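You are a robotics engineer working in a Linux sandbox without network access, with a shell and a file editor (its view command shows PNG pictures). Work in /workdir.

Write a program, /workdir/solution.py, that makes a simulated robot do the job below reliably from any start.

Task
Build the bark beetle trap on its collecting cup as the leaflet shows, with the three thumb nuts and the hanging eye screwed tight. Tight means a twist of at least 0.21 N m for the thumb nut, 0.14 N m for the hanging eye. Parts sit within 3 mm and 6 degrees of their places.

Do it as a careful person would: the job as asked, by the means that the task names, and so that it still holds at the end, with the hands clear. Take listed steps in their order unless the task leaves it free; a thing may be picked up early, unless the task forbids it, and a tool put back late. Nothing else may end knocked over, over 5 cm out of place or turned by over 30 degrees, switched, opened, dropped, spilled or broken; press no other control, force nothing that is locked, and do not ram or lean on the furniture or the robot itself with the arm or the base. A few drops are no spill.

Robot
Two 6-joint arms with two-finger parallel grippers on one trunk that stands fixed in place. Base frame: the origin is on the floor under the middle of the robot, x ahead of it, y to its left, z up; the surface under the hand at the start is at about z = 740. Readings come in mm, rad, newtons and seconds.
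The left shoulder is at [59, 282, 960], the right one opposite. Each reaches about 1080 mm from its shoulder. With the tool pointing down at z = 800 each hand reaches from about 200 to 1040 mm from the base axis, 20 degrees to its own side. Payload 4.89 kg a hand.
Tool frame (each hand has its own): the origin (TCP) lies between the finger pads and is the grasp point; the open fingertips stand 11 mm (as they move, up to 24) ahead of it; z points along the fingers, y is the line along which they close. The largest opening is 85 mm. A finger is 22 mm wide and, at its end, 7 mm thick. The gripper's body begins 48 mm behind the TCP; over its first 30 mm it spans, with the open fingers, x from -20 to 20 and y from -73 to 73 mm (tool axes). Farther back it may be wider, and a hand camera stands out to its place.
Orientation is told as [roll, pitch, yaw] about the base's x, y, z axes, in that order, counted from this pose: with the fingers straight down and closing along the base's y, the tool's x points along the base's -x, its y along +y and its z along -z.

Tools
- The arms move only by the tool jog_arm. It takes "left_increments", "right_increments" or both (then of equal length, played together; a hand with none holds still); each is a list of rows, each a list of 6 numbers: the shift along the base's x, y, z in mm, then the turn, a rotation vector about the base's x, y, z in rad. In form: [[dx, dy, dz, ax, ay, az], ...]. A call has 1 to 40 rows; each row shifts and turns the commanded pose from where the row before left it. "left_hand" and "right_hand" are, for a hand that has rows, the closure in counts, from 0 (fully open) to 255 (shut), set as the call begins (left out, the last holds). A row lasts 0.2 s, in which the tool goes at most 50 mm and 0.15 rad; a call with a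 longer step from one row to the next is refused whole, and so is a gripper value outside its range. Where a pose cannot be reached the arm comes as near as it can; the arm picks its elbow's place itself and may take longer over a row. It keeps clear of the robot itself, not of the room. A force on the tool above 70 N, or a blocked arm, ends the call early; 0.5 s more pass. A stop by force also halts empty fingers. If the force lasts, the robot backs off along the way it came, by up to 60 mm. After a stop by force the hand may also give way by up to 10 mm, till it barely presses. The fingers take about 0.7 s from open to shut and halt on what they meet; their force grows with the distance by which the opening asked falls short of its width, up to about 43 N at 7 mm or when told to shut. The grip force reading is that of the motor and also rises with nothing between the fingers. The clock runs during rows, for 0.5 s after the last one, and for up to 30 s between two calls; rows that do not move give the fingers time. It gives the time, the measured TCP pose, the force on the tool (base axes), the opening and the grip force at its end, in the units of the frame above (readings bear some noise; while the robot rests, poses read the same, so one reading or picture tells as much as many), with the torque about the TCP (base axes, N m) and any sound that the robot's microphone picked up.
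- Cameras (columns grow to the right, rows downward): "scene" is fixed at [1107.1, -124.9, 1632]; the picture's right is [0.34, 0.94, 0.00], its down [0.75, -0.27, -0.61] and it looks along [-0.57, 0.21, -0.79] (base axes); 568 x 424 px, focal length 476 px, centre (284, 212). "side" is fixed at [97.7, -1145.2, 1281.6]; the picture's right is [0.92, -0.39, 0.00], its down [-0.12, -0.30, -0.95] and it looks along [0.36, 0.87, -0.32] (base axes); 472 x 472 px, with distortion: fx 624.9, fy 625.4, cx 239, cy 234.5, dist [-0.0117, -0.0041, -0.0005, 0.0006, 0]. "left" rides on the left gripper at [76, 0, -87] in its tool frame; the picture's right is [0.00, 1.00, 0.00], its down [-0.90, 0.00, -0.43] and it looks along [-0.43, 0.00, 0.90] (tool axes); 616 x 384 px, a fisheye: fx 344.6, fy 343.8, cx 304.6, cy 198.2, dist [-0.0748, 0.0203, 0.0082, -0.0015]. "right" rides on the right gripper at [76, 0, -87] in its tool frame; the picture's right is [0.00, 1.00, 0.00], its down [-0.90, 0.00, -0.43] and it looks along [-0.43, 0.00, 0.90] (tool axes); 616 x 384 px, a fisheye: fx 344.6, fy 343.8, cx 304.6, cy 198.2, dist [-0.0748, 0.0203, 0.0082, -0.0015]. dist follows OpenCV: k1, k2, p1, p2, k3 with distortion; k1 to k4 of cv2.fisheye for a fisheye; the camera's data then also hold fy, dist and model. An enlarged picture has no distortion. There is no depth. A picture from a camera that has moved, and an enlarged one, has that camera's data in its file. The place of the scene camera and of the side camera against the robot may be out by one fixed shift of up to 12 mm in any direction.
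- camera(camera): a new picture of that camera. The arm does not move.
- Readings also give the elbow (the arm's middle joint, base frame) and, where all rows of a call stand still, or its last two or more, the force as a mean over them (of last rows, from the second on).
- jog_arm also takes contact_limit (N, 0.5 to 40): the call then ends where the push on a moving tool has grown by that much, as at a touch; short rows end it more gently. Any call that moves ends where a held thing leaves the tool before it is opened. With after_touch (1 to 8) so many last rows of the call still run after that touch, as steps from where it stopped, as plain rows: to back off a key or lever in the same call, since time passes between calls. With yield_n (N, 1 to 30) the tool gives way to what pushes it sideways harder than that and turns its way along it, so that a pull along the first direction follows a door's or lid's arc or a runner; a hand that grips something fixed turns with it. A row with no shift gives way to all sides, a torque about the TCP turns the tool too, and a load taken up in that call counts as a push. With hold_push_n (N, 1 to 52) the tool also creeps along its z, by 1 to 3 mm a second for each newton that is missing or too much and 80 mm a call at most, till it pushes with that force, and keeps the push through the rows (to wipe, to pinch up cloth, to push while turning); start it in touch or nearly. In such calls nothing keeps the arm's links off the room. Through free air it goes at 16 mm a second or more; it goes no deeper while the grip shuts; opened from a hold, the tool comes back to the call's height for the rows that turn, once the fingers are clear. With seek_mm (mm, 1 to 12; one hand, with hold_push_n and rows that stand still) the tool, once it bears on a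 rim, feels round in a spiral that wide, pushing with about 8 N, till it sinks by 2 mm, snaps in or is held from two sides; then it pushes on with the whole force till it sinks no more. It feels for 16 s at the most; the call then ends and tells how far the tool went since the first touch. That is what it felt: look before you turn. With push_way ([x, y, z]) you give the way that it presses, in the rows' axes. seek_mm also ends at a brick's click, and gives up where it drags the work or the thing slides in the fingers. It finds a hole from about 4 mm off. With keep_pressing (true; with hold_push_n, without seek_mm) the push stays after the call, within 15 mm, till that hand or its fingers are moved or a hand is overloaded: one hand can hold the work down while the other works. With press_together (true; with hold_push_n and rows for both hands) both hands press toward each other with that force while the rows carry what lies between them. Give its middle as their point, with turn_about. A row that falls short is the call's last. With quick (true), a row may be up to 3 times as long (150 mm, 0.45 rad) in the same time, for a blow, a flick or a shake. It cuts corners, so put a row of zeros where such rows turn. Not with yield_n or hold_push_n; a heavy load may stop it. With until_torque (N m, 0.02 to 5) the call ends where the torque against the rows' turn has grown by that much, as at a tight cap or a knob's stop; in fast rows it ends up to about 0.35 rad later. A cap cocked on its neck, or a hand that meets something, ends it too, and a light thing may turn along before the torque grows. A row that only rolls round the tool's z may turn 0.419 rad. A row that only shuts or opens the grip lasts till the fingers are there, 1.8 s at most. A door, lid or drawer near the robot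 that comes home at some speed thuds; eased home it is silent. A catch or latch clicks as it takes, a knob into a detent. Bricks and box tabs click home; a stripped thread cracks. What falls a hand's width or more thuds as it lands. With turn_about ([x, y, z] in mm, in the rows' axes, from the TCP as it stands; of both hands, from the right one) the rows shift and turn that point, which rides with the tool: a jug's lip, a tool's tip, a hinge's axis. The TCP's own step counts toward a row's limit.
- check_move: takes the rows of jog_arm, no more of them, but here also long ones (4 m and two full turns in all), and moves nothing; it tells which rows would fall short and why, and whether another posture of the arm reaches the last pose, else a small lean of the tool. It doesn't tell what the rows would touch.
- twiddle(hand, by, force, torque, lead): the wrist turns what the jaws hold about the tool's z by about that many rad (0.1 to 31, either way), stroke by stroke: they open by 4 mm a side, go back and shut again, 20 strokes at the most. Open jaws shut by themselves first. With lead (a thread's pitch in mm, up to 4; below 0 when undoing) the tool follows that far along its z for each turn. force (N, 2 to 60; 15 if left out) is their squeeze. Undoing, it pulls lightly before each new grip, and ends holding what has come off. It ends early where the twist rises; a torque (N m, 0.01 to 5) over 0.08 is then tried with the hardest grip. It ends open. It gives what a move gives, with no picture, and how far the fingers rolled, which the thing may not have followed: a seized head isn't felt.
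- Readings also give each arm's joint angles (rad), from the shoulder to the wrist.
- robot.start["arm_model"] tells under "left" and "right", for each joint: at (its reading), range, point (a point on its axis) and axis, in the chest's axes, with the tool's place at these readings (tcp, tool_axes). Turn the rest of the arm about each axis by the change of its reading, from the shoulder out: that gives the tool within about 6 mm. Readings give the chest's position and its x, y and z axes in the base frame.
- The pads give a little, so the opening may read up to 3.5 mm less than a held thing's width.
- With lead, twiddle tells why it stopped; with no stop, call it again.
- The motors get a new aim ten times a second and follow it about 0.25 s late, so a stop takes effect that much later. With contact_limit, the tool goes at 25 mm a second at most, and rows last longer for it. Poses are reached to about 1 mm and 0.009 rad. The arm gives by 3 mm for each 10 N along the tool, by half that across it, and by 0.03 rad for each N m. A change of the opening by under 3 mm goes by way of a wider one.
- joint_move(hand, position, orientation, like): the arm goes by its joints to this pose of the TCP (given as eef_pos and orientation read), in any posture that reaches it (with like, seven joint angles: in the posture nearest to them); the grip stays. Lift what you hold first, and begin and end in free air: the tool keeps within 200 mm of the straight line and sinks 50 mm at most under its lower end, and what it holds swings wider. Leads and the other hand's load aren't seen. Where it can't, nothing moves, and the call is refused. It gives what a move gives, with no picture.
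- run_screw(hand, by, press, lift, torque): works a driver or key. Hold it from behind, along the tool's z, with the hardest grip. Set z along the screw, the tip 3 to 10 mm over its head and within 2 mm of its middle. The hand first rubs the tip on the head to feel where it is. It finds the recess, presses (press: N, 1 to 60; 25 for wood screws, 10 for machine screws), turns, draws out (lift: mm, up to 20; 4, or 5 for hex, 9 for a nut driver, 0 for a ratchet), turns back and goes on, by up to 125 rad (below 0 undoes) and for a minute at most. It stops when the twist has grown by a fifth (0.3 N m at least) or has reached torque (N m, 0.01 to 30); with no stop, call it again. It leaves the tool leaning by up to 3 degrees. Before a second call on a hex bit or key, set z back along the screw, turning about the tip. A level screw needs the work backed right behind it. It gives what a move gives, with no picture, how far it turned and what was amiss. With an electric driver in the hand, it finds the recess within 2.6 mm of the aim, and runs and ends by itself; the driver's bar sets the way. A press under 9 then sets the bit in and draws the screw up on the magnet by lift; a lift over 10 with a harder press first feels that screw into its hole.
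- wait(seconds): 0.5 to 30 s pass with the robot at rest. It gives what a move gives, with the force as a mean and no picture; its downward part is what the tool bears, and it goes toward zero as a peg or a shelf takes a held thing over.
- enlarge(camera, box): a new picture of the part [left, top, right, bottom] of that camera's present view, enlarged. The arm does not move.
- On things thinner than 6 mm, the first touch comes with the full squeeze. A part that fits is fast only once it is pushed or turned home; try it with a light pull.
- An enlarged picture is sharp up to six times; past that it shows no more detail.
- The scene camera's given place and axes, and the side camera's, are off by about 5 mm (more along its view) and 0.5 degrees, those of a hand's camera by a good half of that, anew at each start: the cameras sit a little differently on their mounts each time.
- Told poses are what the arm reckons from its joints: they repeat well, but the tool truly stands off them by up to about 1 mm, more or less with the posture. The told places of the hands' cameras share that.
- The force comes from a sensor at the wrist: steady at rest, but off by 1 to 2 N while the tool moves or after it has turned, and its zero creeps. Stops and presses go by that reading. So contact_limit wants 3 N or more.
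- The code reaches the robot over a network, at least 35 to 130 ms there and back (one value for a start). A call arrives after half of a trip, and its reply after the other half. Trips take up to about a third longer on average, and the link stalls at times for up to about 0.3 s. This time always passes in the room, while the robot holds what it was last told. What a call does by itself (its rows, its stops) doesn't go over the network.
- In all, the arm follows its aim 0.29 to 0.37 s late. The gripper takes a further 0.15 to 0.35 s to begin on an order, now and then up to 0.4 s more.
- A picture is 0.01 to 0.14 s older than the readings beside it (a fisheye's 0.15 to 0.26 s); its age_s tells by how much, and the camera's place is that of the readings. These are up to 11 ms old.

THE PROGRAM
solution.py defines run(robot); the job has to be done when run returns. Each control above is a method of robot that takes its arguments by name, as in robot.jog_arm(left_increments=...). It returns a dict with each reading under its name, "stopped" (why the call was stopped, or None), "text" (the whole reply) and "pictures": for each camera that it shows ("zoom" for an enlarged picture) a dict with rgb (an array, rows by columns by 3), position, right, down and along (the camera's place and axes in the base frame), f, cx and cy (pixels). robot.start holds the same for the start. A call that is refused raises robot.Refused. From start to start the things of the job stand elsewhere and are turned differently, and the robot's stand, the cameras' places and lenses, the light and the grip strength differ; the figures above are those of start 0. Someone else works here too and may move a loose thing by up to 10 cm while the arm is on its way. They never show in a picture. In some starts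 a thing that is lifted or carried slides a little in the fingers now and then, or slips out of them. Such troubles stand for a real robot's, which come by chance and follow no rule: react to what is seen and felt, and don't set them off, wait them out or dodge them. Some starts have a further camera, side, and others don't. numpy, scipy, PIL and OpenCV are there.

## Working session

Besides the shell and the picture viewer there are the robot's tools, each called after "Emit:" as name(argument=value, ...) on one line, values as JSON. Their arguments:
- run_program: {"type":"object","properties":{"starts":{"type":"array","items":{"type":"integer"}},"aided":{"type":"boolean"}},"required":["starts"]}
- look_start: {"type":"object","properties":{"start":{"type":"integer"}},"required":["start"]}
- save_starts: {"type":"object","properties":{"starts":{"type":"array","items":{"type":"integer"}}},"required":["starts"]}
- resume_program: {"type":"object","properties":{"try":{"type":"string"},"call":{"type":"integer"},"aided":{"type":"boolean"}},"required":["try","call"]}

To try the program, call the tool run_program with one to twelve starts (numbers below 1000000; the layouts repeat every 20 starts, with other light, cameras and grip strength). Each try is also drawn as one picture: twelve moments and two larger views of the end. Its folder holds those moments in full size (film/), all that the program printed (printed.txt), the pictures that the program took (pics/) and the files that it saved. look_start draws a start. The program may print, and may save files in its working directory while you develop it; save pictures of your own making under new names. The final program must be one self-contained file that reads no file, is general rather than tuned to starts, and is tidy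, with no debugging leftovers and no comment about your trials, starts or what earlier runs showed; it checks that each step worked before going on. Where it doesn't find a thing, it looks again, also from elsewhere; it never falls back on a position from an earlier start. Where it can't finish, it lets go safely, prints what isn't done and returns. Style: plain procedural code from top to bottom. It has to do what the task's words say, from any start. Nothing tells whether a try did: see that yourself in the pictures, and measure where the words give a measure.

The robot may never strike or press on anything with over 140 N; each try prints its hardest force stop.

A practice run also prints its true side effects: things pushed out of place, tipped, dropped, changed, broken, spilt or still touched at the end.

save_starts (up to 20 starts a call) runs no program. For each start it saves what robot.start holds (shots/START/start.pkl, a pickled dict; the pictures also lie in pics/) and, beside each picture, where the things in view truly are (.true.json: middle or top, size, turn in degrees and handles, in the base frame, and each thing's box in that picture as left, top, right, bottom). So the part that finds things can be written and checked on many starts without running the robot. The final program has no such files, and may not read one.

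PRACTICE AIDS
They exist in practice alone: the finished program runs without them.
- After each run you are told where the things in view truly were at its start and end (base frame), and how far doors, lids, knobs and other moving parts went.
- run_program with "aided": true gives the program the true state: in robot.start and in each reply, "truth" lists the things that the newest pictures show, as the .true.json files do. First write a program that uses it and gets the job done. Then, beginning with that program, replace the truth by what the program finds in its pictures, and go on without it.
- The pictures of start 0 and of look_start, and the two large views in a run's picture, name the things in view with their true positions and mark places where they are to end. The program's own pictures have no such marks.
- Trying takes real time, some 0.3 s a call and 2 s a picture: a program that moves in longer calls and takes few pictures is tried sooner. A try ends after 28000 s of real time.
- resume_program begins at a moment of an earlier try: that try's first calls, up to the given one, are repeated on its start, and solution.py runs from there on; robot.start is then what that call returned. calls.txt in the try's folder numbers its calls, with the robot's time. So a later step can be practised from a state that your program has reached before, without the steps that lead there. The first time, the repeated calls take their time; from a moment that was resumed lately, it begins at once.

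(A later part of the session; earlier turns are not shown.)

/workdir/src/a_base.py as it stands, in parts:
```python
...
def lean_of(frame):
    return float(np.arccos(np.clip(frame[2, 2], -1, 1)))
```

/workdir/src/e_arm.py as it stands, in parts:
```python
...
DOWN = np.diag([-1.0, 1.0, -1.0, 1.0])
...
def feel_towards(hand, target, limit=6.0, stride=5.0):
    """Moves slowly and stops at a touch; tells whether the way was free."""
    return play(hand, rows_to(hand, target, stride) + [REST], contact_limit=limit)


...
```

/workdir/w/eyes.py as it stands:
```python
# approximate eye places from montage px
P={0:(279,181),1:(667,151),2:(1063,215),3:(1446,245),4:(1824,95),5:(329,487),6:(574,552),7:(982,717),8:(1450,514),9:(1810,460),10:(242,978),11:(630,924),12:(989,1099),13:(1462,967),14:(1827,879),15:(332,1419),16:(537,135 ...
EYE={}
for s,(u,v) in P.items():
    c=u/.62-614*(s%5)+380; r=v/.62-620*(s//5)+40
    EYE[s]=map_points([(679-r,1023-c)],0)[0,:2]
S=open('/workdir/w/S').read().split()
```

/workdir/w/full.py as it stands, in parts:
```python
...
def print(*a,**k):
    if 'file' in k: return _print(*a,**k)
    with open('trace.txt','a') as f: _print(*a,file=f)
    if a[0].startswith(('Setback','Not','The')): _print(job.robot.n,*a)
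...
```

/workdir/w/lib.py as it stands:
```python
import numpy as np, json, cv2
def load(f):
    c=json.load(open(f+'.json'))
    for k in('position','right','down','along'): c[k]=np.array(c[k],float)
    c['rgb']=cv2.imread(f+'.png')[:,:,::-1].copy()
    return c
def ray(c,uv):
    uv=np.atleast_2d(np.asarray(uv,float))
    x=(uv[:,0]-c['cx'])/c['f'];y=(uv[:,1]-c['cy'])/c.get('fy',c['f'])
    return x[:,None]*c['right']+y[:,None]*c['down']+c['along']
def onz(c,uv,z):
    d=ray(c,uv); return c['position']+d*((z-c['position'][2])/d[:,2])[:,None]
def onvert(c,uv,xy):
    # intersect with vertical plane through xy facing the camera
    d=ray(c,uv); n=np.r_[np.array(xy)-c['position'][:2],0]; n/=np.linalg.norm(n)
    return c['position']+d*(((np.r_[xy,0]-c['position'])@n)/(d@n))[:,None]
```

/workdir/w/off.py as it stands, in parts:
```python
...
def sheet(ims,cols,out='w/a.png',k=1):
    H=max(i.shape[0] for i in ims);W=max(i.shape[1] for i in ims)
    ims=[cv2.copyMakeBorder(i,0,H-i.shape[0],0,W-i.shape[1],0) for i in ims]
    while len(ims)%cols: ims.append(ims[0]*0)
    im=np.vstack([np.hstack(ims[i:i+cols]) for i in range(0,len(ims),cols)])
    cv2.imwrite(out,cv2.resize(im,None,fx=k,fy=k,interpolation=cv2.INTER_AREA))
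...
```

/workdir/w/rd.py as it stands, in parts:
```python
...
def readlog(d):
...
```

```bash
cd /workdir; cat src/h_screw.py; cat w/build.sh w/spy.py w/full.py
```

```text
# ---------------------------------------------------------------- screwing

# The turn after which the fingers fit the part again, and the opening with which they pass round it.
PERIOD = {"nut": np.pi / 6, "eye": np.pi}
PASSING = {"nut": 42.0, "eye": 52.0}
# How far the hand bears down as it turns. On the eye this keeps the trap from spinning on the table.
BEARING = {"nut": 0.7, "eye": 1.8}
FAST_ROLL = 0.41


def roll(hand, angle, step, opening=None, sink=0.0, **options):
    """Sets the fingers, sinks and rolls the wrist; tells whether it got to the end."""
    count = int(abs(angle) / step) + 1
    rows = [REST] * (opening is not None) + [[0, 0, -sink, 0, 0, 0]] * (sink > 0)
    return play(hand, rows + [[0, 0, 0, *(job.aim[hand][:3, 2] * angle / count).tolist()]] * count, opening, **options)


def centre_on(part):
    """Measures the nut or the eye between the open fingers and centres the upright hand on it."""
    hand, grip = part.hand, grips(part.kind, 0.0)[0]
    heading = -job.aim[hand][:2, 0]
    part.frame = pose(part.frame[:3, 3], (0, 0, np.arctan2(heading[1], heading[0])))
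    view = look(hand, apply(part.frame, SKINS[part.kind]), 14)
    for shift in (1.5, 6.0):
        frame, agreeing = fit(view, CLOSE_SHAPES[part.kind], part.frame, (shift, shift, 2, 0.01, 0.01, 0.2))
        if agreeing > 0.45:
            part.frame[:3, 3] = frame[:3, 3]
            if not feel_towards(hand, aim_for(hand, part.frame @ grip)):
                raise Setback(f"the fingers met something beside the {NAME[part.kind]}")
            return
    raise Setback(f"the {NAME[part.kind]} is not seen on its thread")


def tighten(part):
    """Turns in small steps with the hardest grip; tells whether the twist has risen safely over the tight one."""
    hand, kind = part.hand, part.kind
    zero = job.reading[hand + "_moment"][2]
    roll(hand, 0.02, 0.1, 0, BEARING[kind] * (1.5 if kind == "eye" else 0.5))
    twists = []
    while len(twists) < 4 or max(twists) > 0.06 and len(twists) < 14:
        roll(hand, 0.045, 0.1)
        twists.append(job.reading[hand + "_moment"][2] - zero)
        if sum(twist > 1.1 * TIGHT[kind] for twist in twists) > (1 if twists[-1] > 1.35 * TIGHT[kind] else 4):
            print(f"The {NAME[kind]} is tight at {max(twists):.2f} N m.")
            return True
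    return False


def screw_down(part, seat):
    """Runs a nut or the eye down its thread, stroke by stroke, and tightens it."""
    hand, kind = part.hand, part.kind
    tool = best_pickup(hand, part, grips(kind, 0.0)[0], job.fixtures)[1]
    travel(hand, up(HEIGHT[kind] - GRIP[kind][1] + 4) @ tool, opening=PASSING[kind])
    snug, heights = False, [np.inf] * 5
    for _ in range(20):
        roll(hand, -PERIOD[kind] * int((wrist_roll(hand) + 2.95) / PERIOD[kind]), FAST_ROLL, PASSING[kind])
        centre_on(part)
        heights.append((part.frame - job.cup.frame @ seat)[2, 3])
        if heights[-1] < 2.0 and (snug or heights[-1] > heights[-3] - 0.3):
            snug, tight = False, tighten(part)
            if tight:
                part.seat = seat
                set_fingers(hand, PASSING[kind])
                return rise(hand)
            heights += [np.inf] * 5
        elif heights[-1] > heights[-5] - 0.5:
            break
        else:
            step = FAST_ROLL if kind == "nut" and heights[-1] > 2.0 else 0.22
            snug = not roll(hand, 2.9 - wrist_roll(hand), step, GRIP[kind][0] - 3.5, BEARING[kind], until_torque=0.08)
    raise Setback(f"the {NAME[kind]} does not run down its thread")


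# ---------------------------------------------------------------- the whole job

def leaflet_steps():
    """The parts in the leaflet's order, each with its seat in the cup's frame."""
    steps, level = [("sieve", up(7.5))], SLEEVE_TOP
    for kind in ("funnel", "short", "funnel", "short", "funnel", "holder", "long", "roof", "nut"):
        if kind in LARGE:
            steps.append((kind, up(level - LUG_BOTTOM * (kind == "funnel"))))
        else:
            steps += [(kind, pose((x, y, level))) for x, y in ROD_XY]
        if kind == "holder":
            steps.append(("vial", up(level + PLATE)))
        if kind == "nut":
            steps.append(("eye", up(level - PLATE + BOSS_TOP)))
        level += PLATE if kind in LARGE else HEIGHT[kind]
    return steps


def take_stock():
    """Maps the table, sets the hands' cameras right on the cup and finds the parts."""
    views = survey_views()
    map_table(views)
    recognise(views, ["cup"])
    for hand in HANDS:
        persist(calibrate, hand)
    map_table(views)
    recognise(views, COUNT)
    look_for(COUNT)


def free_hands():
    """Puts down what is still held and lifts both hands clear."""
    part = job.held
    if part and holds(part.hand, part.kind) and part is not job.cup:
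        set_down(free_places(part.kind, job.cup.frame)[0] if part.lying else part.frame)
    elif part:
        release()
    for hand in HANDS:
        rise(hand)


def persist(action, *arguments):
    """Does the action; after a setback it frees the hands and begins it again."""
    for attempt in range(6):
        try:
            if attempt:
                free_hands()
            return action(*arguments)
        except (Setback, job.robot.Refused) as setback:
            print(f"Setback: {setback}.")
    raise GiveUp()


def withdraw():
    free_hands()
    for hand in HANDS:
        park(hand)


def run(robot):
    begin(robot)
    steps = leaflet_steps()
    try:
        persist(take_stock)
        persist(bring_cup_near)
        while steps:
            kind, seat = steps[0]
            persist(install, kind, up(THREAD.get(kind, 0.0)) @ seat)
            if kind in THREAD:
                persist(screw_down, job.fitted[-1], seat)
            print(f"Fitted: {NAME[kind]}.")
            steps.pop(0)
        print("The trap is built.")
    except GiveUp:
        print("Not done: " + ", ".join(NAME[kind] for kind, _ in steps) + ".")
    try:
        persist(withdraw)
    except GiveUp:
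        print("The hands could not be drawn back.")
#!/bin/bash
# build.sh [extra files]
cd /workdir; cat src/[a-y]_*.py "$@" > solution.py; python3 -m py_compile solution.py
import pickle, time, traceback
np.set_printoptions(precision=2,suppress=True,linewidth=200)
class Spy:
    def __init__(s,r): s.r=r; s.start=r.start; s.Refused=r.Refused; s.n=0; s.f=open('log.txt','w')
    def __getattr__(s,name):
        def call(**k):
            s.n+=1
            o=getattr(s.r,name)(**k)
            h=k.get('hand') or k.get('camera') or ('left' if 'left_increments' in k else 'right')
            kk={a:((len(b),np.sum(b,0).round(2).tolist()) if a.endswith('increments') else b) for a,b in k.items()}
            txt=' '.join(l for l in o['text'].split('\n') if not l.startswith(('left_','right_','chest','time')))
            print(s.n,name,kk,'->',*([o.get('time')]+[o.get(h+'_'+q) for q in('eef_pos','orientation','ft_force','moment','opening')] if name not in('camera','enlarge') else []),txt[:400] if name not in('camera','enlarge') else '',file=s.f,flush=True)
            return o
        return call
def keep(views,name):
    pickle.dump([(v.lens,v.hand,v.tool,v.opening) for v in views],open(name+'.pkl','wb'))
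_fit=fit; NF=[0]
def fit(views,form,frame,freedom,screens=(),pivot=None,near=False):
    r=_fit(views,form,frame,freedom,screens,pivot,near); NF[0]+=1
    who=traceback.extract_stack()[-2].name; v=views
    name=f'fit{job.robot.n:03d}_{NF[0]:03d}_{who}'
    P=pose(frame[:3,3]) if pivot is None else pivot
    print(' ',name,f'{r[1]:.2f}',step_between(np.eye(4),inverse(P)@r[0]@inverse(frame)@P)*(1,1,1,1e3,1e3,1e3))
    pickle.dump(((v.lens,v.hand,v.tool,v.opening),form,frame,freedom,screens,pivot,dict(job.mount),r),open(name+'.pkl','wb'))
    return r
def checkpoint(i):
    print('checkpoint',i,'call',job.robot.n,'t',job.reading['time'],'cpu',round(time.process_time()))
    d={k:v for k,v in vars(job).items() if k not in('robot','candidates','lens','reading')}
    d['lens']={h:dict(job.lens[h],rgb=job.lens[h]['rgb'][...,:0]) for h in HANDS}; d['step']=i; d['calls']=job.robot.n
    d['reading']={k:v for k,v in job.reading.items() if k!='pictures'}
    pickle.dump(d,open(f'ck{i}.pkl','wb'))
def restore(robot,text):
    import zlib,base64
    vars(job).update(pickle.loads(zlib.decompress(base64.b64decode(text)))); job.robot=Spy(robot); job.robot.n=job.calls
CK=None
_begin,_install,_stock,_near,_steps,_screw,_persist,_survey,_recognise=begin,install,take_stock,bring_cup_near,leaflet_steps,screw_down,persist,survey_views,recognise
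_print=print; T0=time.time()
def print(*a,**k):
    if 'file' in k: return _print(*a,**k)
    with open('trace.txt','a') as f: _print(*a,file=f)
    if a[0].startswith(('Setback','Not','The')): _print(job.robot.n,*a)
def begin(robot):
    restore(robot,CK) if CK else _begin(Spy(robot))
def take_stock():
    if not CK: _stock()
def bring_cup_near():
    if not CK: checkpoint('cup')
    if not CK or job.step=='cup': _near()
def leaflet_steps():
    return _steps()[len(job.fitted):]
def install(kind,seat):
    print('install',kind,'call',job.robot.n,'real',round(time.time()-T0)); _install(kind,seat)
def persist(action,*a):
    if action is install: checkpoint(len(job.fitted))
    return _persist(action,*a)
def recognise(views,kinds):
    keep(views,f'views{job.robot.n:03d}'); old=list(job.parts); _recognise(views,kinds)
    print('found',*[f'{p.kind}{"~"*p.lying}({p.frame[0,3]:.0f},{p.frame[1,3]:.0f}){p.score:.2f}' for p in job.parts if not any(p is o for o in old)])
```

```bash
cd /workdir; cat w/mock.py w/plan.py w/ed.py; ls; ls runs | tail -12; nproc; free -g
```

```text
exec(open('/workdir/w/off.py').read()); exec(open('/workdir/w/eyes.py').read())
class R:
    class Refused(Exception): pass
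    def __init__(s):
        s.t={h:tool_pose((470,SIDE[h]*500,1100)) for h in HANDS}; s.o={h:85 for h in HANDS}; s.n=0; s.rows=0; s.m=0; s.p=0
    def rd(s,st=None):
        d={'stopped':st,'time':s.rows*.2}
        for h in HANDS:
            d[h+'_eef_pos']=s.t[h][:3,3].tolist(); d[h+'_orientation']=Rotation.from_matrix((s.t[h]@DOWN)[:3,:3]).as_euler('xyz').tolist()
            d[h+'_opening']=s.o[h]; d[h+'_joint angles']=[arm_posture(h,s.t[h]).roll]; d[h+'_moment']=[0,0,s.m]; d[h+'_ft_force']=[0,0,0]
        return d
    def jog_arm(s,**k):
        s.n+=1
        for h in HANDS:
            if h+'_increments' in k:
                rows=np.array(k[h+'_increments']); assert 0<len(rows)<=40; s.rows+=len(rows)+2.5
                for r in rows:
                    assert np.linalg.norm(r[:3])<=50 and (np.linalg.norm(r[3:])<=.15 or not r[:3].any() and np.linalg.norm(r[3:])<.419),r
                    s.t[h]=stepped(s.t[h],r)
                    if not (arm_posture(h,s.t[h]).reaches or abs(arm_posture(h,s.t[h]).roll)>2.89): print('unreach',h,s.t[h][:3,3])
                if h+'_hand' in k: s.o[h]=max(85*(1-k[h+'_hand']/255),W[0]-1); s.m=0
                elif len(rows)==1: s.m+=.1
        return s.rd('tq' if k.get('until_torque')==.08 and s.n%5==0 else None)
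W=[0]
def look(hand,points=None,margin=0):
    job.robot.p+=1; return SimpleNamespace(opening=job.reading[hand+'_opening'])
import traceback
def fit(view,form,frame,*a,**k):
    if traceback.extract_stack()[-2].name=='centre_on': return up(-.8)@frame,.8
    return frame,.8
def locate(hand,part,reach): W[0]=GRIP[part.kind][0]; job.robot.p+=1; return None,part.frame
def take_stock(): pass
def begin(r): job.robot=r; job.reading=r.rd(); job.aim={h:tool_now(h) for h in HANDS}
for s in map(int,sys.argv[1:]):
    J,C,im,dt=pickle.load(open(S[s]+'/found.pkl','rb')); vars(job).update(J); job.held=job.last_seen=None; r=R(); run(r); print(s,'calls',r.n,'pics',r.p,'t',r.rows*.2)
exec(open('/workdir/w/off.py').read()); exec(open('/workdir/w/eyes.py').read())
O=[]
def grasp(plan):
    p=plan.part; c,tool=best_pickup(plan.hand,p,plan.grip,near_obstacles(p.frame,p)); p.hand=plan.hand; p.hold=inverse(plan.grip); forget(p); job.held=p
    t=lean_of(plan.grip@DOWN)
    O.append(p.kind[:2]+('L' if plan.hand=='left' else '')+(f'~{t:.2f}' if t>.01 else '')+(f'[{c:.1f}]' if c>1.2 else ''))
def set_down(place):
    p=job.held; p.frame=place; p.lying=False; job.parts.append(p); job.held=None; O[-1]+='>(%.0f,%.0f)'%tuple(place[:2,3])
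def put(seat):
    p=job.held; t=job.cup.frame@seat; c,f,h=best_delivery(p.hand,p.kind,t,inverse(p.hold),near_obstacles(t)); p.seat=inverse(job.cup.frame)@f; p.frame=f; job.fitted.append(p); job.held=None
    O[-1]+=(f'^{h}' if h else '')+(f'({c-.02*h:.1f})' if c-.02*h>1.2 else '')
def inspect_trap(h): pass
def look_for(k): pass
for s in map(int,sys.argv[1:]):
    J,C,im,dt=pickle.load(open(S[s]+'/found.pkl','rb')); vars(job).update(J); O.clear(); t0=time.time()
    job.aim={h:tool_pose((470,SIDE[h]*500,1100)) for h in HANDS}
    try:
        place,way=handy_cup_place()
        if apart(place,job.cup.frame)>5:
            for p in way: shift_aside(p,place@up(ROD_TOP+20))
            grasp(plan_transfer(job.cup,place)); O[-1]+='(%.0f,%.0f)'%tuple(job.cup.frame[:2,3]); set_down(place)
        for kind,seat in leaflet_steps(): install(kind,up(THREAD.get(kind,0))@seat)
    except Setback as e: O.append('FAIL '+str(e))
    print(s,f'{time.time()-t0:.0f}s',' '.join(O).replace('0.','.'),flush=True)
def sub(f,*pairs):
    s=open('/workdir/'+f).read()
    for a,b in pairs:
        assert a in s,(f,a); s=s.replace(a,b)
    open('/workdir/'+f,'w').write(s)
def redef(f,name,text):
    import re
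    s=open('/workdir/'+f).read(); a=s.index('def '+name+'('); m=re.search(r'\n\n\n(?=\S|$)',s[a:]); b=a+m.end()
    open('/workdir/'+f,'w').write(s[:a]+(text.strip('\n')+'\n\n\n' if text.strip() else '')+s[b:])
__pycache__
pics
runs
shots
solution.py
src
src_old
start0
w
021_start31
021_start33
021_start38
021_start39
022_start40
022_start41
022_start42
022_start44
022_start45
022_start49
022_start56
022_start57
2
               total        used        free      shared  buff/cache   available
Mem:               3           0           2           0           1           3
Swap:              0           0           0
```

```bash
cd /workdir; ls runs/022_start44 | grep -v '^fit' | head -40; cat runs/022_start44/printed.txt | head -40; cat w/off.py; cat w/l.py; cat w/fv.py; cat w/rd.py
```

```text
calls.txt
ck0.pkl
ck1.pkl
ck2.pkl
ck3.pkl
ck4.pkl
ck5.pkl
ck6.pkl
ck7.pkl
ck8.pkl
ck9.pkl
ckcup.pkl
film
film.png
log.txt
pics
printed.txt
solution.py
trace.txt
views038.pkl
views052.pkl
views113.pkl
views177.pkl
views332.pkl
views345.pkl
views358.pkl
views371.pkl
views407.pkl
views417.pkl
views453.pkl
61 Setback: the left arm did not get where it was sent (stopped in row 12 (left hand): the held thing left the tool; the commanded pose is now the measured one).
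98 Setback: the fingers did not shut on the drain sieve.
102 Setback: the drain sieve is not where it was.
321 Setback: the left arm did not get where it was sent (stopped in row 8 (left hand): the held thing left the tool; the commanded pose is now the measured one).
335 Setback: the funnel is not where it was.
348 Setback: the funnel is not where it was.
361 Setback: the funnel is not where it was.
407 Setback: no funnel is to be seen.
453 Setback: no funnel is to be seen.
453 Not done: funnel, lure holder, lure vial, long spacer, long spacer, long spacer, roof, thumb nut, thumb nut, thumb nut, hanging eye.
import sys,glob,json,time; sys.path.insert(0,'/workdir/w')
from lib import load
exec(''.join(open(f).read() for f in sorted(glob.glob('/workdir/src/[a-y]_*.py'))))
np.set_printoptions(precision=2,suppress=True,linewidth=200)
MOUNT=np.eye(4); MOUNT[:3]=np.array([[0,1,0],[-.9025,0,-.4306],[-.4306,0,.9025],[76.3,0,-86.8]]).T
job.mount={h:MOUNT.copy() for h in HANDS}
def lview(f,hand=None,opening=85):
    p=load(f); hand=hand or f.split('_')[-1]
    v=make_view(p,hand,np.eye(4),opening); v.tool=v.told@inverse(MOUNT); return v
ALLT=json.load(open('/workdir/w/allt.json'))
import pickle
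job.base={'left':np.array([60,420,960.]),'right':np.array([60,-420,960.])}
def draw(v,items,k=1,spacing=2.5):
    im=cv2.resize(v.rgb[...,::-1],None,fx=k,fy=k,interpolation=cv2.INTER_CUBIC)
    for form,f in items:
        for s in edges_in_view(v,form,f,spacing)[1]: cv2.circle(im,tuple(int(round(16*((x+.5)*k-.5))) for x in s),12,(0,0,255),-1,cv2.LINE_AA,4)
    return im
def sheet(ims,cols,out='w/a.png',k=1):
    H=max(i.shape[0] for i in ims);W=max(i.shape[1] for i in ims)
    ims=[cv2.copyMakeBorder(i,0,H-i.shape[0],0,W-i.shape[1],0) for i in ims]
    while len(ims)%cols: ims.append(ims[0]*0)
    im=np.vstack([np.hstack(ims[i:i+cols]) for i in range(0,len(ims),cols)])
    cv2.imwrite(out,cv2.resize(im,None,fx=k,fy=k,interpolation=cv2.INTER_AREA))
def lviews(f): return [make_view(*a) for a in pickle.load(open(f,'rb'))]
import sys,re,glob,ast
import numpy as np
# l.py run from to : merged compact log
d=glob.glob('/workdir/runs/'+sys.argv[1])[0]; a,b=int(sys.argv[2]),int(sys.argv[3])
T={}; n=0
for l in open(d+'/trace.txt'):
    m=re.match(r'\s+fit(\d+)_\d+_(\S+) (.*)',l)
    if m: n=int(m[1]); T.setdefault(n,[]).append(m[2].replace('<genexpr>','g')+' '+re.sub(r'\s+',' ',m[3]).replace('0.','.'))
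    elif not l.startswith('checkpoint'):
        m=re.search(r'call (\d+)',l); n=int(m[1]) if m else n; T.setdefault(n,[]).append('## '+l.strip()[:400])
f=lambda v,p=1:' '.join(('%.*f'%(p,x)).replace('0.','.',1) if abs(x)<1 and p>1 else '%.*f'%(p,x) for x in v)
for l in open(d+'/log.txt'):
    m=re.match(r'(\d+) (\w+) (\{.*?\}) -> ?(.*)',l); i=int(m[1])
    if not a<=i<=b: continue
    k=ast.literal_eval(m[3])
    if m[2] in('camera','enlarge'): print(i,'pic',' | '.join(T.get(i,[]))); continue
    h='left' if 'left_increments' in k or k.get('hand')=='left' else 'right'; r=k.pop(h+'_increments',(0,[0]*6)); c=k.pop(h+'_hand',None)
    q=re.match(r'(\S+) (\[.*?\]) (\[.*?\]) (\[.*?\]) (\[.*?\]) (\S+) ?(.*)',m[4]); P,O,F,M=[ast.literal_eval(q[j]) for j in(2,3,4,5)]
    t=re.sub(r'[a-z]* joints allow[^]]*]','',q[7]); t=re.sub(r'the commanded pose is now the measured one|\((left|right) hand\)|stopped in','',t).strip()
    print(i,h[0].upper(),f'{r[0]}x[{f(r[1][:3],0)}|{r[1][5]:.2f}]',f'o{85-c/3:.0f}' if c is not None else '',*[f'{x[:2]}{y}' for x,y in k.items()],'>',f(P),'|',f(O,2),'F',f(F,0),'M',f(M,2),'o',q[6],t[:150],' | '.join(T.get(i,[])))
exec(open('/workdir/w/off.py').read())
# fv.py cols scale files
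ims=[]
for f in sys.argv[3:]:
    a,form,frame,freedom,screens,pivot,job.mount,r=pickle.load(open(f,'rb'))
    im=draw(make_view(*a),[(form,r[0])],spacing=2.5); cv2.putText(im,f.split('/')[-1][3:-4]+f' {r[1]:.2f}',(3,22),0,.8,(0,255,255),2); ims.append(im)
sheet(ims,int(sys.argv[1]),k=float(sys.argv[2]))
exec(open('/workdir/w/off.py').read())
import re,ast
def readlog(d):
    out=[]
    for l in open('/workdir/runs/'+d+'/log.txt'):
        m=re.match(r'(\d+) (\w+) (\{.*?\}) -> ?(.*)',l); i=int(m[1])
        if m[2] in('camera','enlarge'): continue
        k=ast.literal_eval(m[3]); h='left' if 'left_increments' in k or k.get('hand')=='left' else 'right'
        q=re.match(r'(\S+) (\[.*?\]) (\[.*?\]) (\[.*?\]) (\[.*?\]) (\S+) ?(.*)',m[4]); P,O,F,M=[np.array(ast.literal_eval(q[j])) for j in(2,3,4,5)]
        T=pose(P,Rotation.from_euler('xyz',O).as_rotvec())@DOWN
        out.append(SimpleNamespace(i=i,h=h,k=k,T=T,F=F,M=M,o=float(q[6]),t=float(q[1]),txt=q[7],roll=arm_posture(h,T).roll))
    return out
def ck(d,i):
    vars(job).update(pickle.load(open(f'/workdir/runs/{d}/ck{i}.pkl','rb')))
```

```bash
cd /workdir; cat w/det3.py; cat w/eyes.py | cut -c1-300; ls shots | tr '\n' ' '; python3 - <<'E'
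import json,glob
f=glob.glob('shots/4/pics/*scene*.true.json')[0]
for t in json.load(open(f))[:40] if isinstance(json.load(open(f)),list) else json.load(open(f)).items(): print(str(t)[:220])
E
```

```text
exec(open('/workdir/w/off.py').read())
import re; exec(open('/workdir/w/eyes.py').read())
ims=[]
for d in sys.argv[2:]:
    s=int(re.search(r'start(\d+)',d)[1])%20
    J,cands,im,dt=pickle.load(open(d+'/found.pkl','rb')); vars(job).update(J); parts=job.parts
    o=f'{s} {dt:.0f}s'
    for kind in COUNT:
        P=[p for p in parts if p.kind==kind]
        o+=f' {kind[:3]}'
        if len(P)<COUNT[kind]: o+=' MISSING'
        if P: o+=f' {min(c.score for c in P):.2f}'[0:]
        for c in P:
            m=middle_of(c)
            t=min(ALLT[str(s)],key=lambda t:np.linalg.norm(t['centre'][:2]-m[:2])); dd=np.linalg.norm(t['centre'][:2]-m[:2])
            ok=kind in t['name'] and dd<(25 if kind in LARGE else 8) if any(kind in t['name'] for t in ALLT[str(s)]) else dd>15 if kind!='eye' else np.linalg.norm(m[:2]-EYE[s])<10
            o+='L'*c.lying+('' if ok else f' WRONG({m[0]:.0f},{m[1]:.0f})')
        C=sorted([c for c in cands if c.kind==kind and all(apart(c.frame,p.frame)>15 for p in P)],key=lambda c:-c.score)
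        if C and C[0].score>.3: o+=f'/{C[0].score:.2f}'
    print(o.replace('0.','.'))
    im=im[...,::-1].copy()
    im[cv2.Canny(np.uint8(job.trays)*255,50,100)>0]=(255,0,255); im[cv2.Canny(np.uint8(job.table)*255,50,100)>0]=(255,255,0); im[cv2.Canny(np.uint8(job.bare)*255,50,100)>0]=(0,255,0); leaflet=job.fixtures[-18*31:]
    if len(leaflet): cv2.line(im,*[tuple(int(x) for x in map_cells(leaflet[i])[::-1]) for i in(0,30)],(0,0,255),2)
    im=im[::-1,::-1].copy()
    for p in parts:
        r,c=map_cells(middle_of(p)); cv2.putText(im,p.kind[:3],(int(MAP_SIZE[1]-c+12),int(MAP_SIZE[0]-r)),0,.55,(0,255,255) if p.kind!='eye' else (0,0,255),1+(p.kind=='eye'))
    im=im[40:-20,380:-30].copy(); cv2.putText(im,str(s),(5,30),0,1,(0,255,0),2)
    ims.append(im)
sheet(ims,5,k=float(sys.argv[1]))
# approximate eye places from montage px
P={0:(279,181),1:(667,151),2:(1063,215),3:(1446,245),4:(1824,95),5:(329,487),6:(574,552),7:(982,717),8:(1450,514),9:(1810,460),10:(242,978),11:(630,924),12:(989,1099),13:(1462,967),14:(1827,879),15:(332,1419),16:(537,1351),17:(941,1469),18:(1431,1326),19:(1693,1326)}
EYE={}
for s,(u,v) in P.items():
    c=u/.62-614*(s%5)+380; r=v/.62-620*(s//5)+40
    EYE[s]=map_points([(679-r,1023-c)],0)[0,:2]
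S=open('/workdir/w/S').read().split()
0 1 10 11 12 13 14 15 16 17 18 19 2 3 4 5 6 7 8 9 ('time_s', 0.0)
('things', [{'name': 'collecting cup', 'centre': [791.0, 64.0, 868.0], 'size': [151.0, 135.0, 257.0], 'yaw': -1.0, 'tilt': 0, 'foot_top_z': [740.0, 997.0], 'box': [336, 146, 401, 252]}, {'name': 'trap funnel', 'centre': 
```

```bash
cd /workdir; python3 w/l.py 022_start44 50 66 | cut -c1-260; python3 w/l.py 022_start44 314 336 | cut -c1-260; python3 w/fv.py 2 0.7 runs/022_start44/fit335* runs/022_start44/fit361*
```

```text
50 pic locate .78 [ .15 .28 -3.28 .25 6.48 3.63]
51 R 18x[0 0 0|-2.09] o85 > 757.4 27.7 1085.3 | -.01 -.00 -1.69 F 1 0 2 M .00 -.02 -.04 o 85.2  
52 pic locate .73 [ .36 -.1 -3.16 1.5 -1.33 .99] | ## found holder(663,-142)0.77 sieve(657,-292)0.77 funnel(664,289)0.69 funnel(674,461)0.68 roof(843,437)0.66 funnel(832,269)0.62 long(904,-260)0.88 long(901,25)0.88 long(570,-365)0.86 nut(790,-332)0.82 short(79
53 R 28x[-287 -527 15|1.69]  > 470.2 -500.0 1100.5 | -.01 -.00 .00 F 0 0 0 M .02 .02 .00 o 85.2  
54 L 14x[207 -426 -15|-0.35] o85 > 675.9 73.4 1085.2 | -.00 .00 -.35 F 0 0 -0 M .00 -.04 .03 o 85.2  
55 L 10x[0 0 -235|-0.00]  > 676.1 73.8 849.5 | -.00 .00 -.35 F -0 1 0 M -.09 -.12 .04 o 85.2  
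56 pic locate .86 [ .05 -.28 -.44 -3.09 -.79 -.05] | ## Setback: the left arm did not get where it was sent (stopped in row 12 (left hand): the held thing left the tool; the commanded pose is now the measured one).
57 L 2x[-1 0 0|-0.00] o28 > 675.2 74.4 849.6 | -.00 .00 -.35 F -0 0 0 M -.02 -.14 .03 o 27.6  
58 L 2x[2 -1 -37|0.00]  > 676.7 73.4 812.8 | -.00 .00 -.35 F 0 0 0 M -.05 -.03 .03 o 27.6  
59 L 10x[0 0 -24|0.00]  co5.0 > 676.9 74.0 788.8 | -.00 .00 -.35 F -0 -0 -0 M .03 -.08 .00 o 27.6  
60 L 1x[0 0 0|0.00] o0 > 676.9 74.0 788.8 | -.00 .00 -.35 F -0 0 0 M .00 -.01 .00 o 14.8  
61 L 12x[0 0 296|0.00]  > 677.0 73.4 1084.2 | -.00 -.00 -.35 F -0 -0 -1 M .04 -.03 -.02 o 0.0 heard: thud  row 12 : the held thing left the tool; 
62 L 1x[0 0 0|0.00] o28 > 677.0 73.4 1084.2 | -.00 -.00 -.35 F -0 -0 -0 M .06 .00 -.03 o 28.0  
63 L 14x[-208 426 16|0.35]  > 468.8 500.2 1100.8 | .00 .00 -.00 F 0 -0 -0 M .04 .05 -.04 o 28.0  
64 R 16x[161 527 -15|0.52] o85 > 631.7 28.2 1085.0 | -.01 .00 .53 F -0 -0 -0 M .06 -.02 .02 o 85.2  
65 R 10x[0 0 -235|-0.00]  > 631.4 27.8 849.6 | -.01 .00 .53 F -1 -0 -0 M .04 -.05 .03 o 85.2  
66 pic locate .86 [-.06 .15 -.51 1.25 -.22 -.36]
314 L 10x[0 0 -227|-0.00]  > 660.7 511.8 854.4 | -.01 -.00 .30 F -0 -1 -1 M .07 .05 -.06 o 85.2  
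315 pic locate .85 [ .98 -.27 -.84 -1.9 -2.92 15.2 ] | ## Setback: the left arm did not get where it was sent (stopped in row 8 (left hand): the held thing left the tool; the commanded pose is now the measured one).
316 L 2x[1 1 0|-0.01] o16 > 661.2 512.5 854.6 | -.01 -.00 .29 F 0 -0 -1 M .04 .15 -.09 o 16.4  
317 L 2x[-2 1 -25|0.00]  > 659.7 513.9 829.2 | -.01 -.00 .29 F -0 -1 -1 M .15 .10 -.06 o 16.4  
318 L 8x[0 -0 -20|-0.00]  co5.0 > 659.2 513.2 810.6 | -.01 -.00 .29 F -0 0 0 M -.02 -.01 -.02 o 16.4  
319 L 1x[0 0 0|0.00] o0 > 659.0 513.2 810.5 | -.01 .00 .29 F -0 -0 0 M .02 .05 -.06 o 2.8  
320 R 18x[-372 -525 15|-0.38]  > 469.3 -497.7 1101.4 | -.01 .00 .01 F 0 1 0 M -.15 .03 .00 o 28.4  
321 L 11x[0 0 271|0.00]  > 660.0 515.2 980.0 | -.01 -.00 .29 F 1 1 -1 M -.09 .05 .00 o 0.0 row 8 : the held thing left the tool; 
322 L 1x[0 0 0|0.00] o16 > 658.7 513.4 981.9 | -.01 -.01 .29 F 0 0 -0 M -.07 .06 -.02 o 16.0  
323 L 7x[0 0 105|0.00]  > 658.5 513.2 1086.8 | -.01 -.01 .29 F 0 0 0 M -.07 .07 -.03 o 16.0  ## install funnel call 323 real 1174
324 L 14x[125 -458 0|-0.29] o85 > 784.2 55.4 1087.2 | .00 -.01 -.00 F 0 1 0 M -.10 .00 -.01 o 85.2  
325 pic g .55 [-.16 -.06 -.3 1.85 .41 1. ] | g .55 [-.16 -.07 -.3 1.83 .45 1.05] | measure_trap .63 [-.46 -.17 .05 . -. -4.79]
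326 pic confirm_seat .19 [-1.11 .42 -2.4 -6.57 -7.57 -4.57] | ## found funnel(676,473)0.43
327 L 13x[-116 416 0|0.00] o85 > 668.3 472.1 1086.5 | .00 .19 .00 F -0 -0 0 M .03 -.08 .00 o 85.2  
328 pic 
329 pic 
330 L 6x[80 80 0|-0.00] o85 > 748.2 552.2 1086.7 | .00 .19 .00 F -0 -0 0 M .00 -.07 -.01 o 85.2  
331 pic 
332 pic 
333 L 8x[-98 -34 0|0.50] o85 > 649.7 518.1 1086.6 | .00 -.00 .51 F 0 0 0 M -.02 .04 -.03 o 85.2  
334 L 10x[0 0 -227|-0.00]  > 649.8 518.2 860.0 | .00 -.00 .51 F -0 0 0 M -.02 .00 -.02 o 85.2  
335 pic locate .30 [ -.15 1.09 -4.51 -39.2 61.58 54.49] | ## Setback: the funnel is not where it was.
336 L 10x[0 0 227|0.00]  > 649.7 518.4 1087.2 | .00 -.00 .51 F 0 0 -0 M -.03 .03 -.04 o 85.2  ## install funnel call 336 real 1209
```

View /workdir/w/a.png

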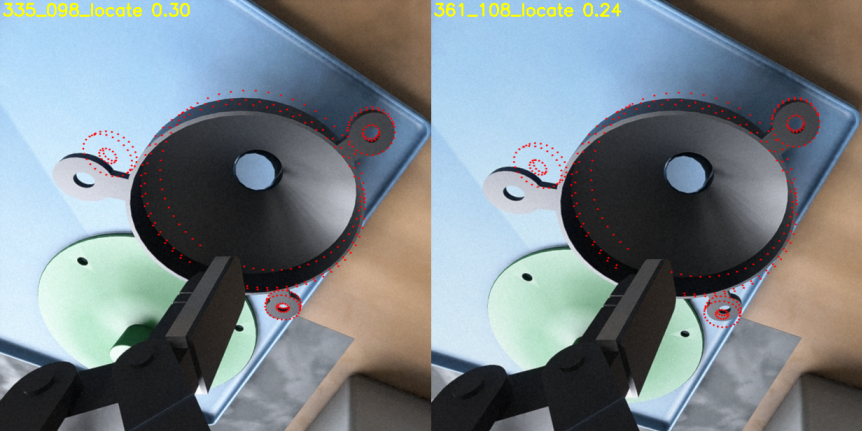

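```bash
cd /workdir; cat > /tmp/d.py <<'E'
exec(open('/workdir/w/rd.py').read())
import matplotlib
E
python3 /tmp/d.py; grep -n "install nut\|install eye\|tight" runs/022_start45/trace.txt runs/022_start40/trace.txt | cut -c1-120; python3 w/l.py 022_start45 475 560 | cut -c1-200
```

```text
runs/022_start45/trace.txt:181:install nut call 370 real 1491
runs/022_start40/trace.txt:181:install nut call 368 real 1441
runs/022_start40/trace.txt:209:The thumb nut is tight at 0.29 N m.
runs/022_start40/trace.txt:212:install nut call 508 real 3219
runs/022_start40/trace.txt:239:The thumb nut is tight at 0.30 N m.
runs/022_start40/trace.txt:242:install nut call 640 real 4089
runs/022_start40/trace.txt:270:The thumb nut is tight at 0.34 N m.
runs/022_start40/trace.txt:273:install eye call 769 real 4960
runs/022_start40/trace.txt:300:The hanging eye is tight at 0.20 N m.
475 pic centre_on .92 [ .02 .1 -.11 -1.03 -1.01 -121.68]
476 R 2x[0 0 0|0.00]  co6.0 > 679.2 36.4 1012.1 | .00 .00 -2.92 F 0 -0 0 M .03 .02 .00 o 42.4  
477 R 29x[0 0 -1|-5.81] o24 un0.08 > 679.1 36.5 1011.8 | -.00 .00 1.63 F 0 -3 1 M .29 .10 .02 o 27.6 row 11 : the torque grew by the amount asked; 
478 R 5x[0 0 0|1.57] o42 > 679.2 36.5 1011.9 | .00 .00 -3.08 F 0 0 -0 M -.04 .02 .00 o 42.4  
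479 pic centre_on .92 [ -.06 .07 -.3 -1.47 -.3 -122.05] | ## Setback: the thumb nut does not run down its thread. | ## Setback: the right arm did not get where it was sent (stopped in row 5 (right han
480 R 2x[0 0 0|-0.00]  co6.0 > 679.2 36.4 1012.0 | .00 .00 -3.09 F -0 -0 -0 M .03 -.06 -.01 o 42.4  
481 R 3x[0 0 -0|-0.02] o0 > 679.1 36.5 1012.0 | .00 .00 -3.10 F -0 0 -0 M .05 -.04 .03 o 27.6  
482 R 1x[0 0 0|-0.04]  > 679.1 36.5 1012.0 | .00 .00 3.13 F -0 -0 0 M .04 -.04 .02 o 27.6  
483 R 1x[0 0 0|-0.04]  > 679.1 36.5 1012.0 | .00 .00 3.09 F -1 0 -0 M -.02 -.10 .02 o 27.6  
484 R 1x[0 0 0|-0.04]  > 679.1 36.5 1012.0 | .00 .00 3.05 F 0 -0 -0 M .05 -.01 .02 o 27.6  
485 R 1x[0 0 0|-0.04]  > 679.1 36.5 1011.9 | .00 .00 3.00 F -0 -0 0 M .03 -.05 .03 o 27.6  
486 R 6x[0 0 73|0.00]  > 680.4 35.9 1057.9 | -.01 .01 3.00 F -0 -0 -0 M .05 -.06 .01 o 0.0 row 5 : the held thing left the tool; 
487 R 2x[0 0 27|0.00]  > 679.3 36.1 1085.8 | -.01 .01 3.00 F 0 -1 0 M .08 .00 -.01 o 0.0  
488 R 2x[-0 -0 0|0.03] o42 > 679.4 36.1 1085.6 | -.01 .01 3.03 F 0 -1 -0 M .15 .01 .01 o 42.4  
489 R 3x[0 0 -60|-0.00]  > 679.2 35.9 1031.4 | .00 .01 3.03 F -0 -2 14 M -.39 .03 .01 o 43.9  
490 R 2x[0 0 -6|0.00]  > 679.3 33.9 1029.8 | .01 .02 3.03 F -2 -7 21 M -.58 .13 .00 o 46.0  
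491 R 2x[-0 3 -5|-0.00]  > 679.9 34.0 1028.9 | .00 .00 3.02 F -1 -13 30 M -.80 .17 .06 o 48.4  
492 R 3x[0 0 56|0.00]  > 679.2 39.1 1070.0 | -.01 -.01 3.03 F -0 -0 -0 M .06 -.06 .00 o 42.4  
493 R 2x[0 -5 15|-0.00]  > 679.1 34.3 1084.9 | .01 .01 3.02 F -0 -0 -0 M .02 -.04 .01 o 42.4  
494 R 2x[-0 2 0|-0.00] o42 > 679.4 36.8 1085.2 | -.00 -.01 3.02 F -0 -1 -1 M .14 -.06 .01 o 42.4  
495 R 3x[0 0 -60|0.00]  > 679.2 36.0 1031.3 | .01 -.00 3.02 F -2 -2 14 M -.30 .02 .01 o 43.9  
496 R 2x[0 0 -6|0.00]  > 679.1 34.1 1029.8 | .02 .01 3.02 F -3 -7 23 M -.60 .09 .03 o 46.0  
497 R 2x[0 2 -5|0.01]  > 679.1 35.0 1029.7 | .01 .01 3.02 F -2 -11 31 M -.84 .17 -.14 o 47.2  
498 R 3x[0 0 56|0.00]  > 679.7 39.1 1069.7 | -.02 -.01 3.02 F 0 -0 0 M .07 .01 .00 o 42.4  
499 R 2x[-1 -5 15|-0.01]  > 678.7 34.3 1084.6 | .02 .01 3.01 F -0 -0 0 M .00 -.04 -.01 o 42.4  
500 R 2x[0 2 0|0.00] o42 > 679.2 36.4 1084.6 | .01 .01 3.02 F -0 -1 -0 M .13 -.06 -.01 o 42.4  
501 R 3x[0 0 -60|-0.00]  > 679.3 35.7 1030.7 | .01 .00 3.02 F -2 -3 14 M -.29 .08 -.02 o 44.4  
502 R 2x[0 0 -6|0.00]  > 679.1 34.4 1030.0 | .02 .01 3.02 F -2 -7 23 M -.54 .07 -.02 o 45.6  
503 R 2x[0 2 -5|0.00]  > 679.2 34.6 1029.3 | .01 .00 3.02 F -2 -13 33 M -.83 .12 .06 o 48.0  
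504 R 3x[0 0 56|0.00]  > 679.3 38.2 1068.7 | -.01 -.01 3.02 F -1 -0 -1 M .04 -.08 -.01 o 41.5  
505 R 2x[-0 -3 16|0.00]  > 679.2 35.1 1085.0 | .01 .01 3.02 F -1 -1 -0 M .08 -.12 -.02 o 41.5  
506 R 2x[0 2 0|0.00] o42 > 679.6 37.2 1085.1 | -.00 .01 3.03 F -0 -1 -0 M .13 -.07 -.01 o 41.5  
507 R 3x[0 0 -60|-0.00]  > 679.5 36.6 1031.3 | .01 .01 3.03 F -3 -2 14 M -.34 .05 -.02 o 43.2  
508 R 2x[0 0 -6|0.00]  > 679.3 35.0 1029.7 | .01 .01 3.03 F -4 -6 22 M -.62 .10 .01 o 46.4  
509 R 2x[-0 2 -5|-0.00]  > 679.6 37.4 1016.5 | -.02 -.01 3.02 F -0 -5 6 M -.02 .03 .01 o 48.8  
510 R 3x[0 0 68|0.00]  > 679.2 38.7 1082.0 | -.02 -.01 3.02 F -1 -1 -0 M .10 -.08 .00 o 41.5  
511 R 24x[-210 -537 15|-3.02]  > 468.6 -499.0 1096.7 | .00 -.00 .00 F 4 -11 2 M 1.35 .74 .19 o 41.5  Traceback (most recent call last):
  File "/tmp/d.py", line 2, in <module>
    import matplotlib
ModuleNotFoundError: No module named 'matplotlib'
```

```bash
cd /workdir; cat > /tmp/d.py <<'E'
exec(open('/workdir/w/rd.py').read())
ims=[]
for d in ('022_start40','022_start45','022_start49','022_start57','022_start41','022_start56'):
    L=readlog(d); im=np.full((300,620,3),255,np.uint8)
    for y in(-.2,-.1,0,.1,.2): cv2.line(im,(0,int(150-y*450)),(620,int(150-y*450)),(200,200,200) if y else (0,0,0),1)
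    prev={}
    for r in L:
        p=(int(310+r.roll*100),int(150-r.M[2]*450)); 
        if lean_of(r.T@DOWN)<.1:
            free=r.o>38
            cv2.circle(im,p,2,((255,0,0) if r.h=='left' else (0,0,255)) if free else (160,160,160),-1)
            if r.h in prev and 'contact_limit' not in r.k and abs(prev[r.h][0]-p[0])>100: cv2.arrowedLine(im,prev[r.h],p,(255,0,0) if r.h=='left' else (0,0,255),1,tipLength=.02)
        prev[r.h]=p
    cv2.putText(im,d,(5,15),0,.5,(0,0,0)); ims.append(im)
sheet(ims,2)
E
python3 /tmp/d.py
```

```text
(no output)
```

View /workdir/w/a.png

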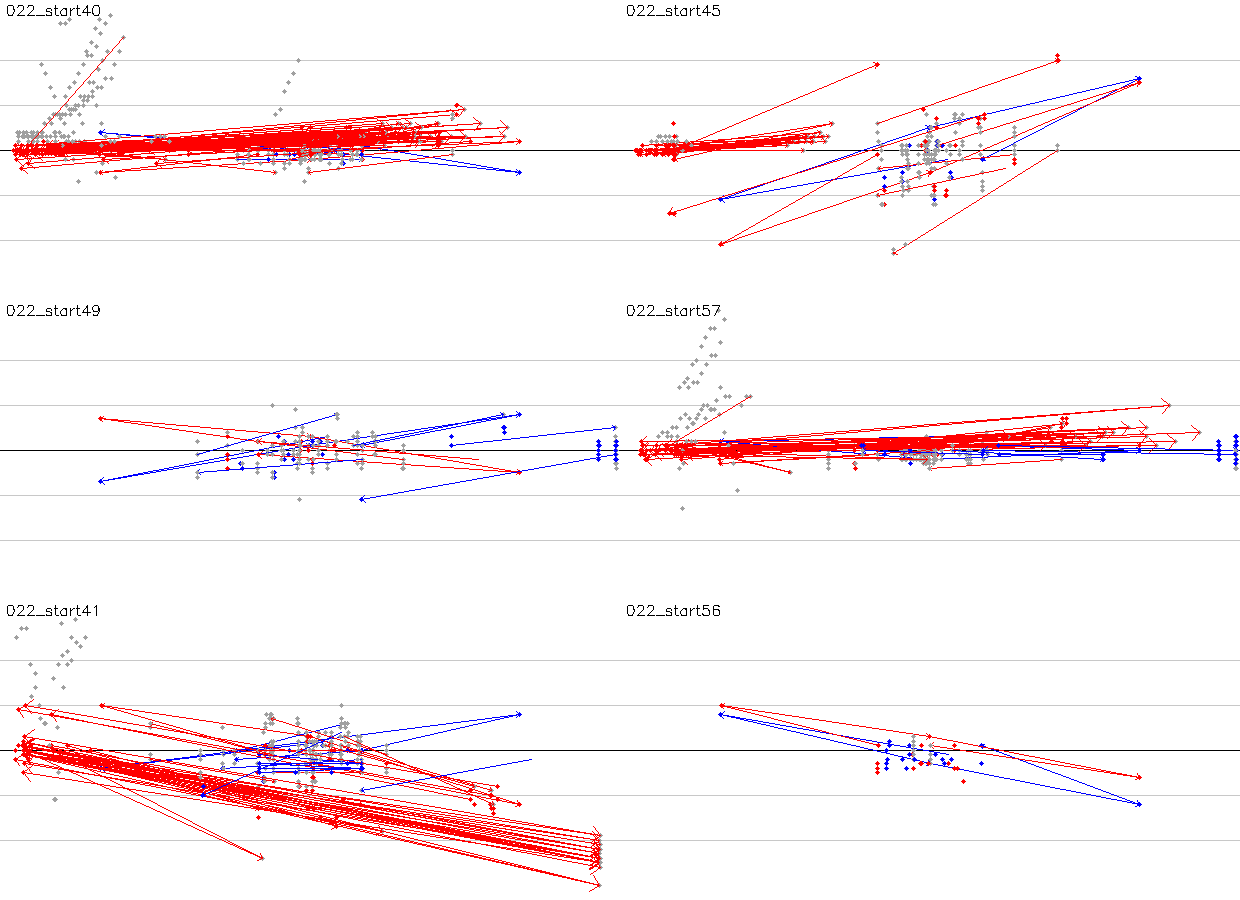

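```bash
cd /workdir; grep -o "^[0-9]* .*heard: [a-z]*" runs/022_*/log.txt | awk '{print $1,$NF}' | tr '\n' ';'; echo; cat runs/022_start41/printed.txt | cut -c1-150; python3 w/l.py 022_start41 370 382 | cut -c1-200
```

```text
runs/022_start41/log.txt:150 thud;runs/022_start44/log.txt:61 thud;runs/022_start45/log.txt:127 thud;runs/022_start45/log.txt:226 thud;
70 Setback: the drain sieve is not seen in its seat.
387 The thumb nut did not go on; lining it up again.
446 The thumb nut is tight at 0.33 N m.
513 The thumb nut is tight at 0.34 N m.
574 The thumb nut is tight at 0.29 N m.
576 Setback: neither hand can take the hanging eye from where it is.
587 Setback: neither hand can take the hanging eye from where it is.
599 Setback: neither hand can take the hanging eye from where it is.
608 Setback: neither hand can take the hanging eye from where it is.
660 Setback: the fingers met something beside the hanging eye.
671 Setback: the fingers did not shut on the hanging eye.
671 Not done: hanging eye.
370 pic confirm_seat .71 [ .39 -.99 -.62 -1.14 1.88 -2.46] | ## Fitted: roof. | ## install nut call 370 real 1332
371 L 15x[-73 501 15|0.88]  > 468.7 499.2 1095.9 | .00 .00 -.00 F 1 3 -1 M -.37 .07 -.03 o 38.3  
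372 R 14x[231 436 -15|0.35] o85 > 701.3 -65.4 1084.4 | -.00 -.00 .35 F 1 0 1 M -.05 .14 .02 o 85.1  
373 R 10x[0 0 -235|-0.00]  > 700.9 -65.8 848.9 | -.00 -.00 .35 F 2 1 1 M -.08 .24 .03 o 85.1  
374 pic locate .98 [ .31 -.13 -.9 1.22 -5.22 -15.92]
375 R 2x[-0 -1 0|-0.02] o40 > 700.6 -66.9 849.0 | -.01 -.01 .33 F 1 0 1 M -.06 .08 .02 o 40.3  
376 R 3x[0 2 -62|-0.00]  > 700.8 -65.5 787.5 | -.00 -.01 .33 F 0 0 1 M -.08 .07 .02 o 40.3  
377 R 8x[0 0 -17|0.00]  co5.0 > 700.9 -65.4 771.3 | -.00 -.01 .33 F 0 0 1 M -.06 .00 .02 o 40.3  
378 R 1x[0 0 0|0.00] o0 > 700.9 -65.4 771.4 | -.00 -.01 .33 F 0 0 0 M -.05 .00 .02 o 27.5  
379 R 12x[0 0 313|0.00]  > 700.5 -65.5 1083.8 | -.00 -.01 .33 F 0 -0 -1 M .01 .05 .00 o 27.5  
380 R 7x[-105 127 0|0.09]  > 596.6 61.6 1084.0 | -.00 -.01 .41 F 1 -0 -0 M .05 .15 .01 o 27.5  
381 R 3x[0 0 -44|-0.00]  > 596.6 61.5 1040.0 | -.00 -.01 .41 F 1 0 -0 M -.08 .09 .01 o 27.5  
382 pic g .92 [ .03 .01 .39 2.23 .81 -178.5 ] | g .92 [ .02 .01 .41 2.51 .62 -178.55]
```

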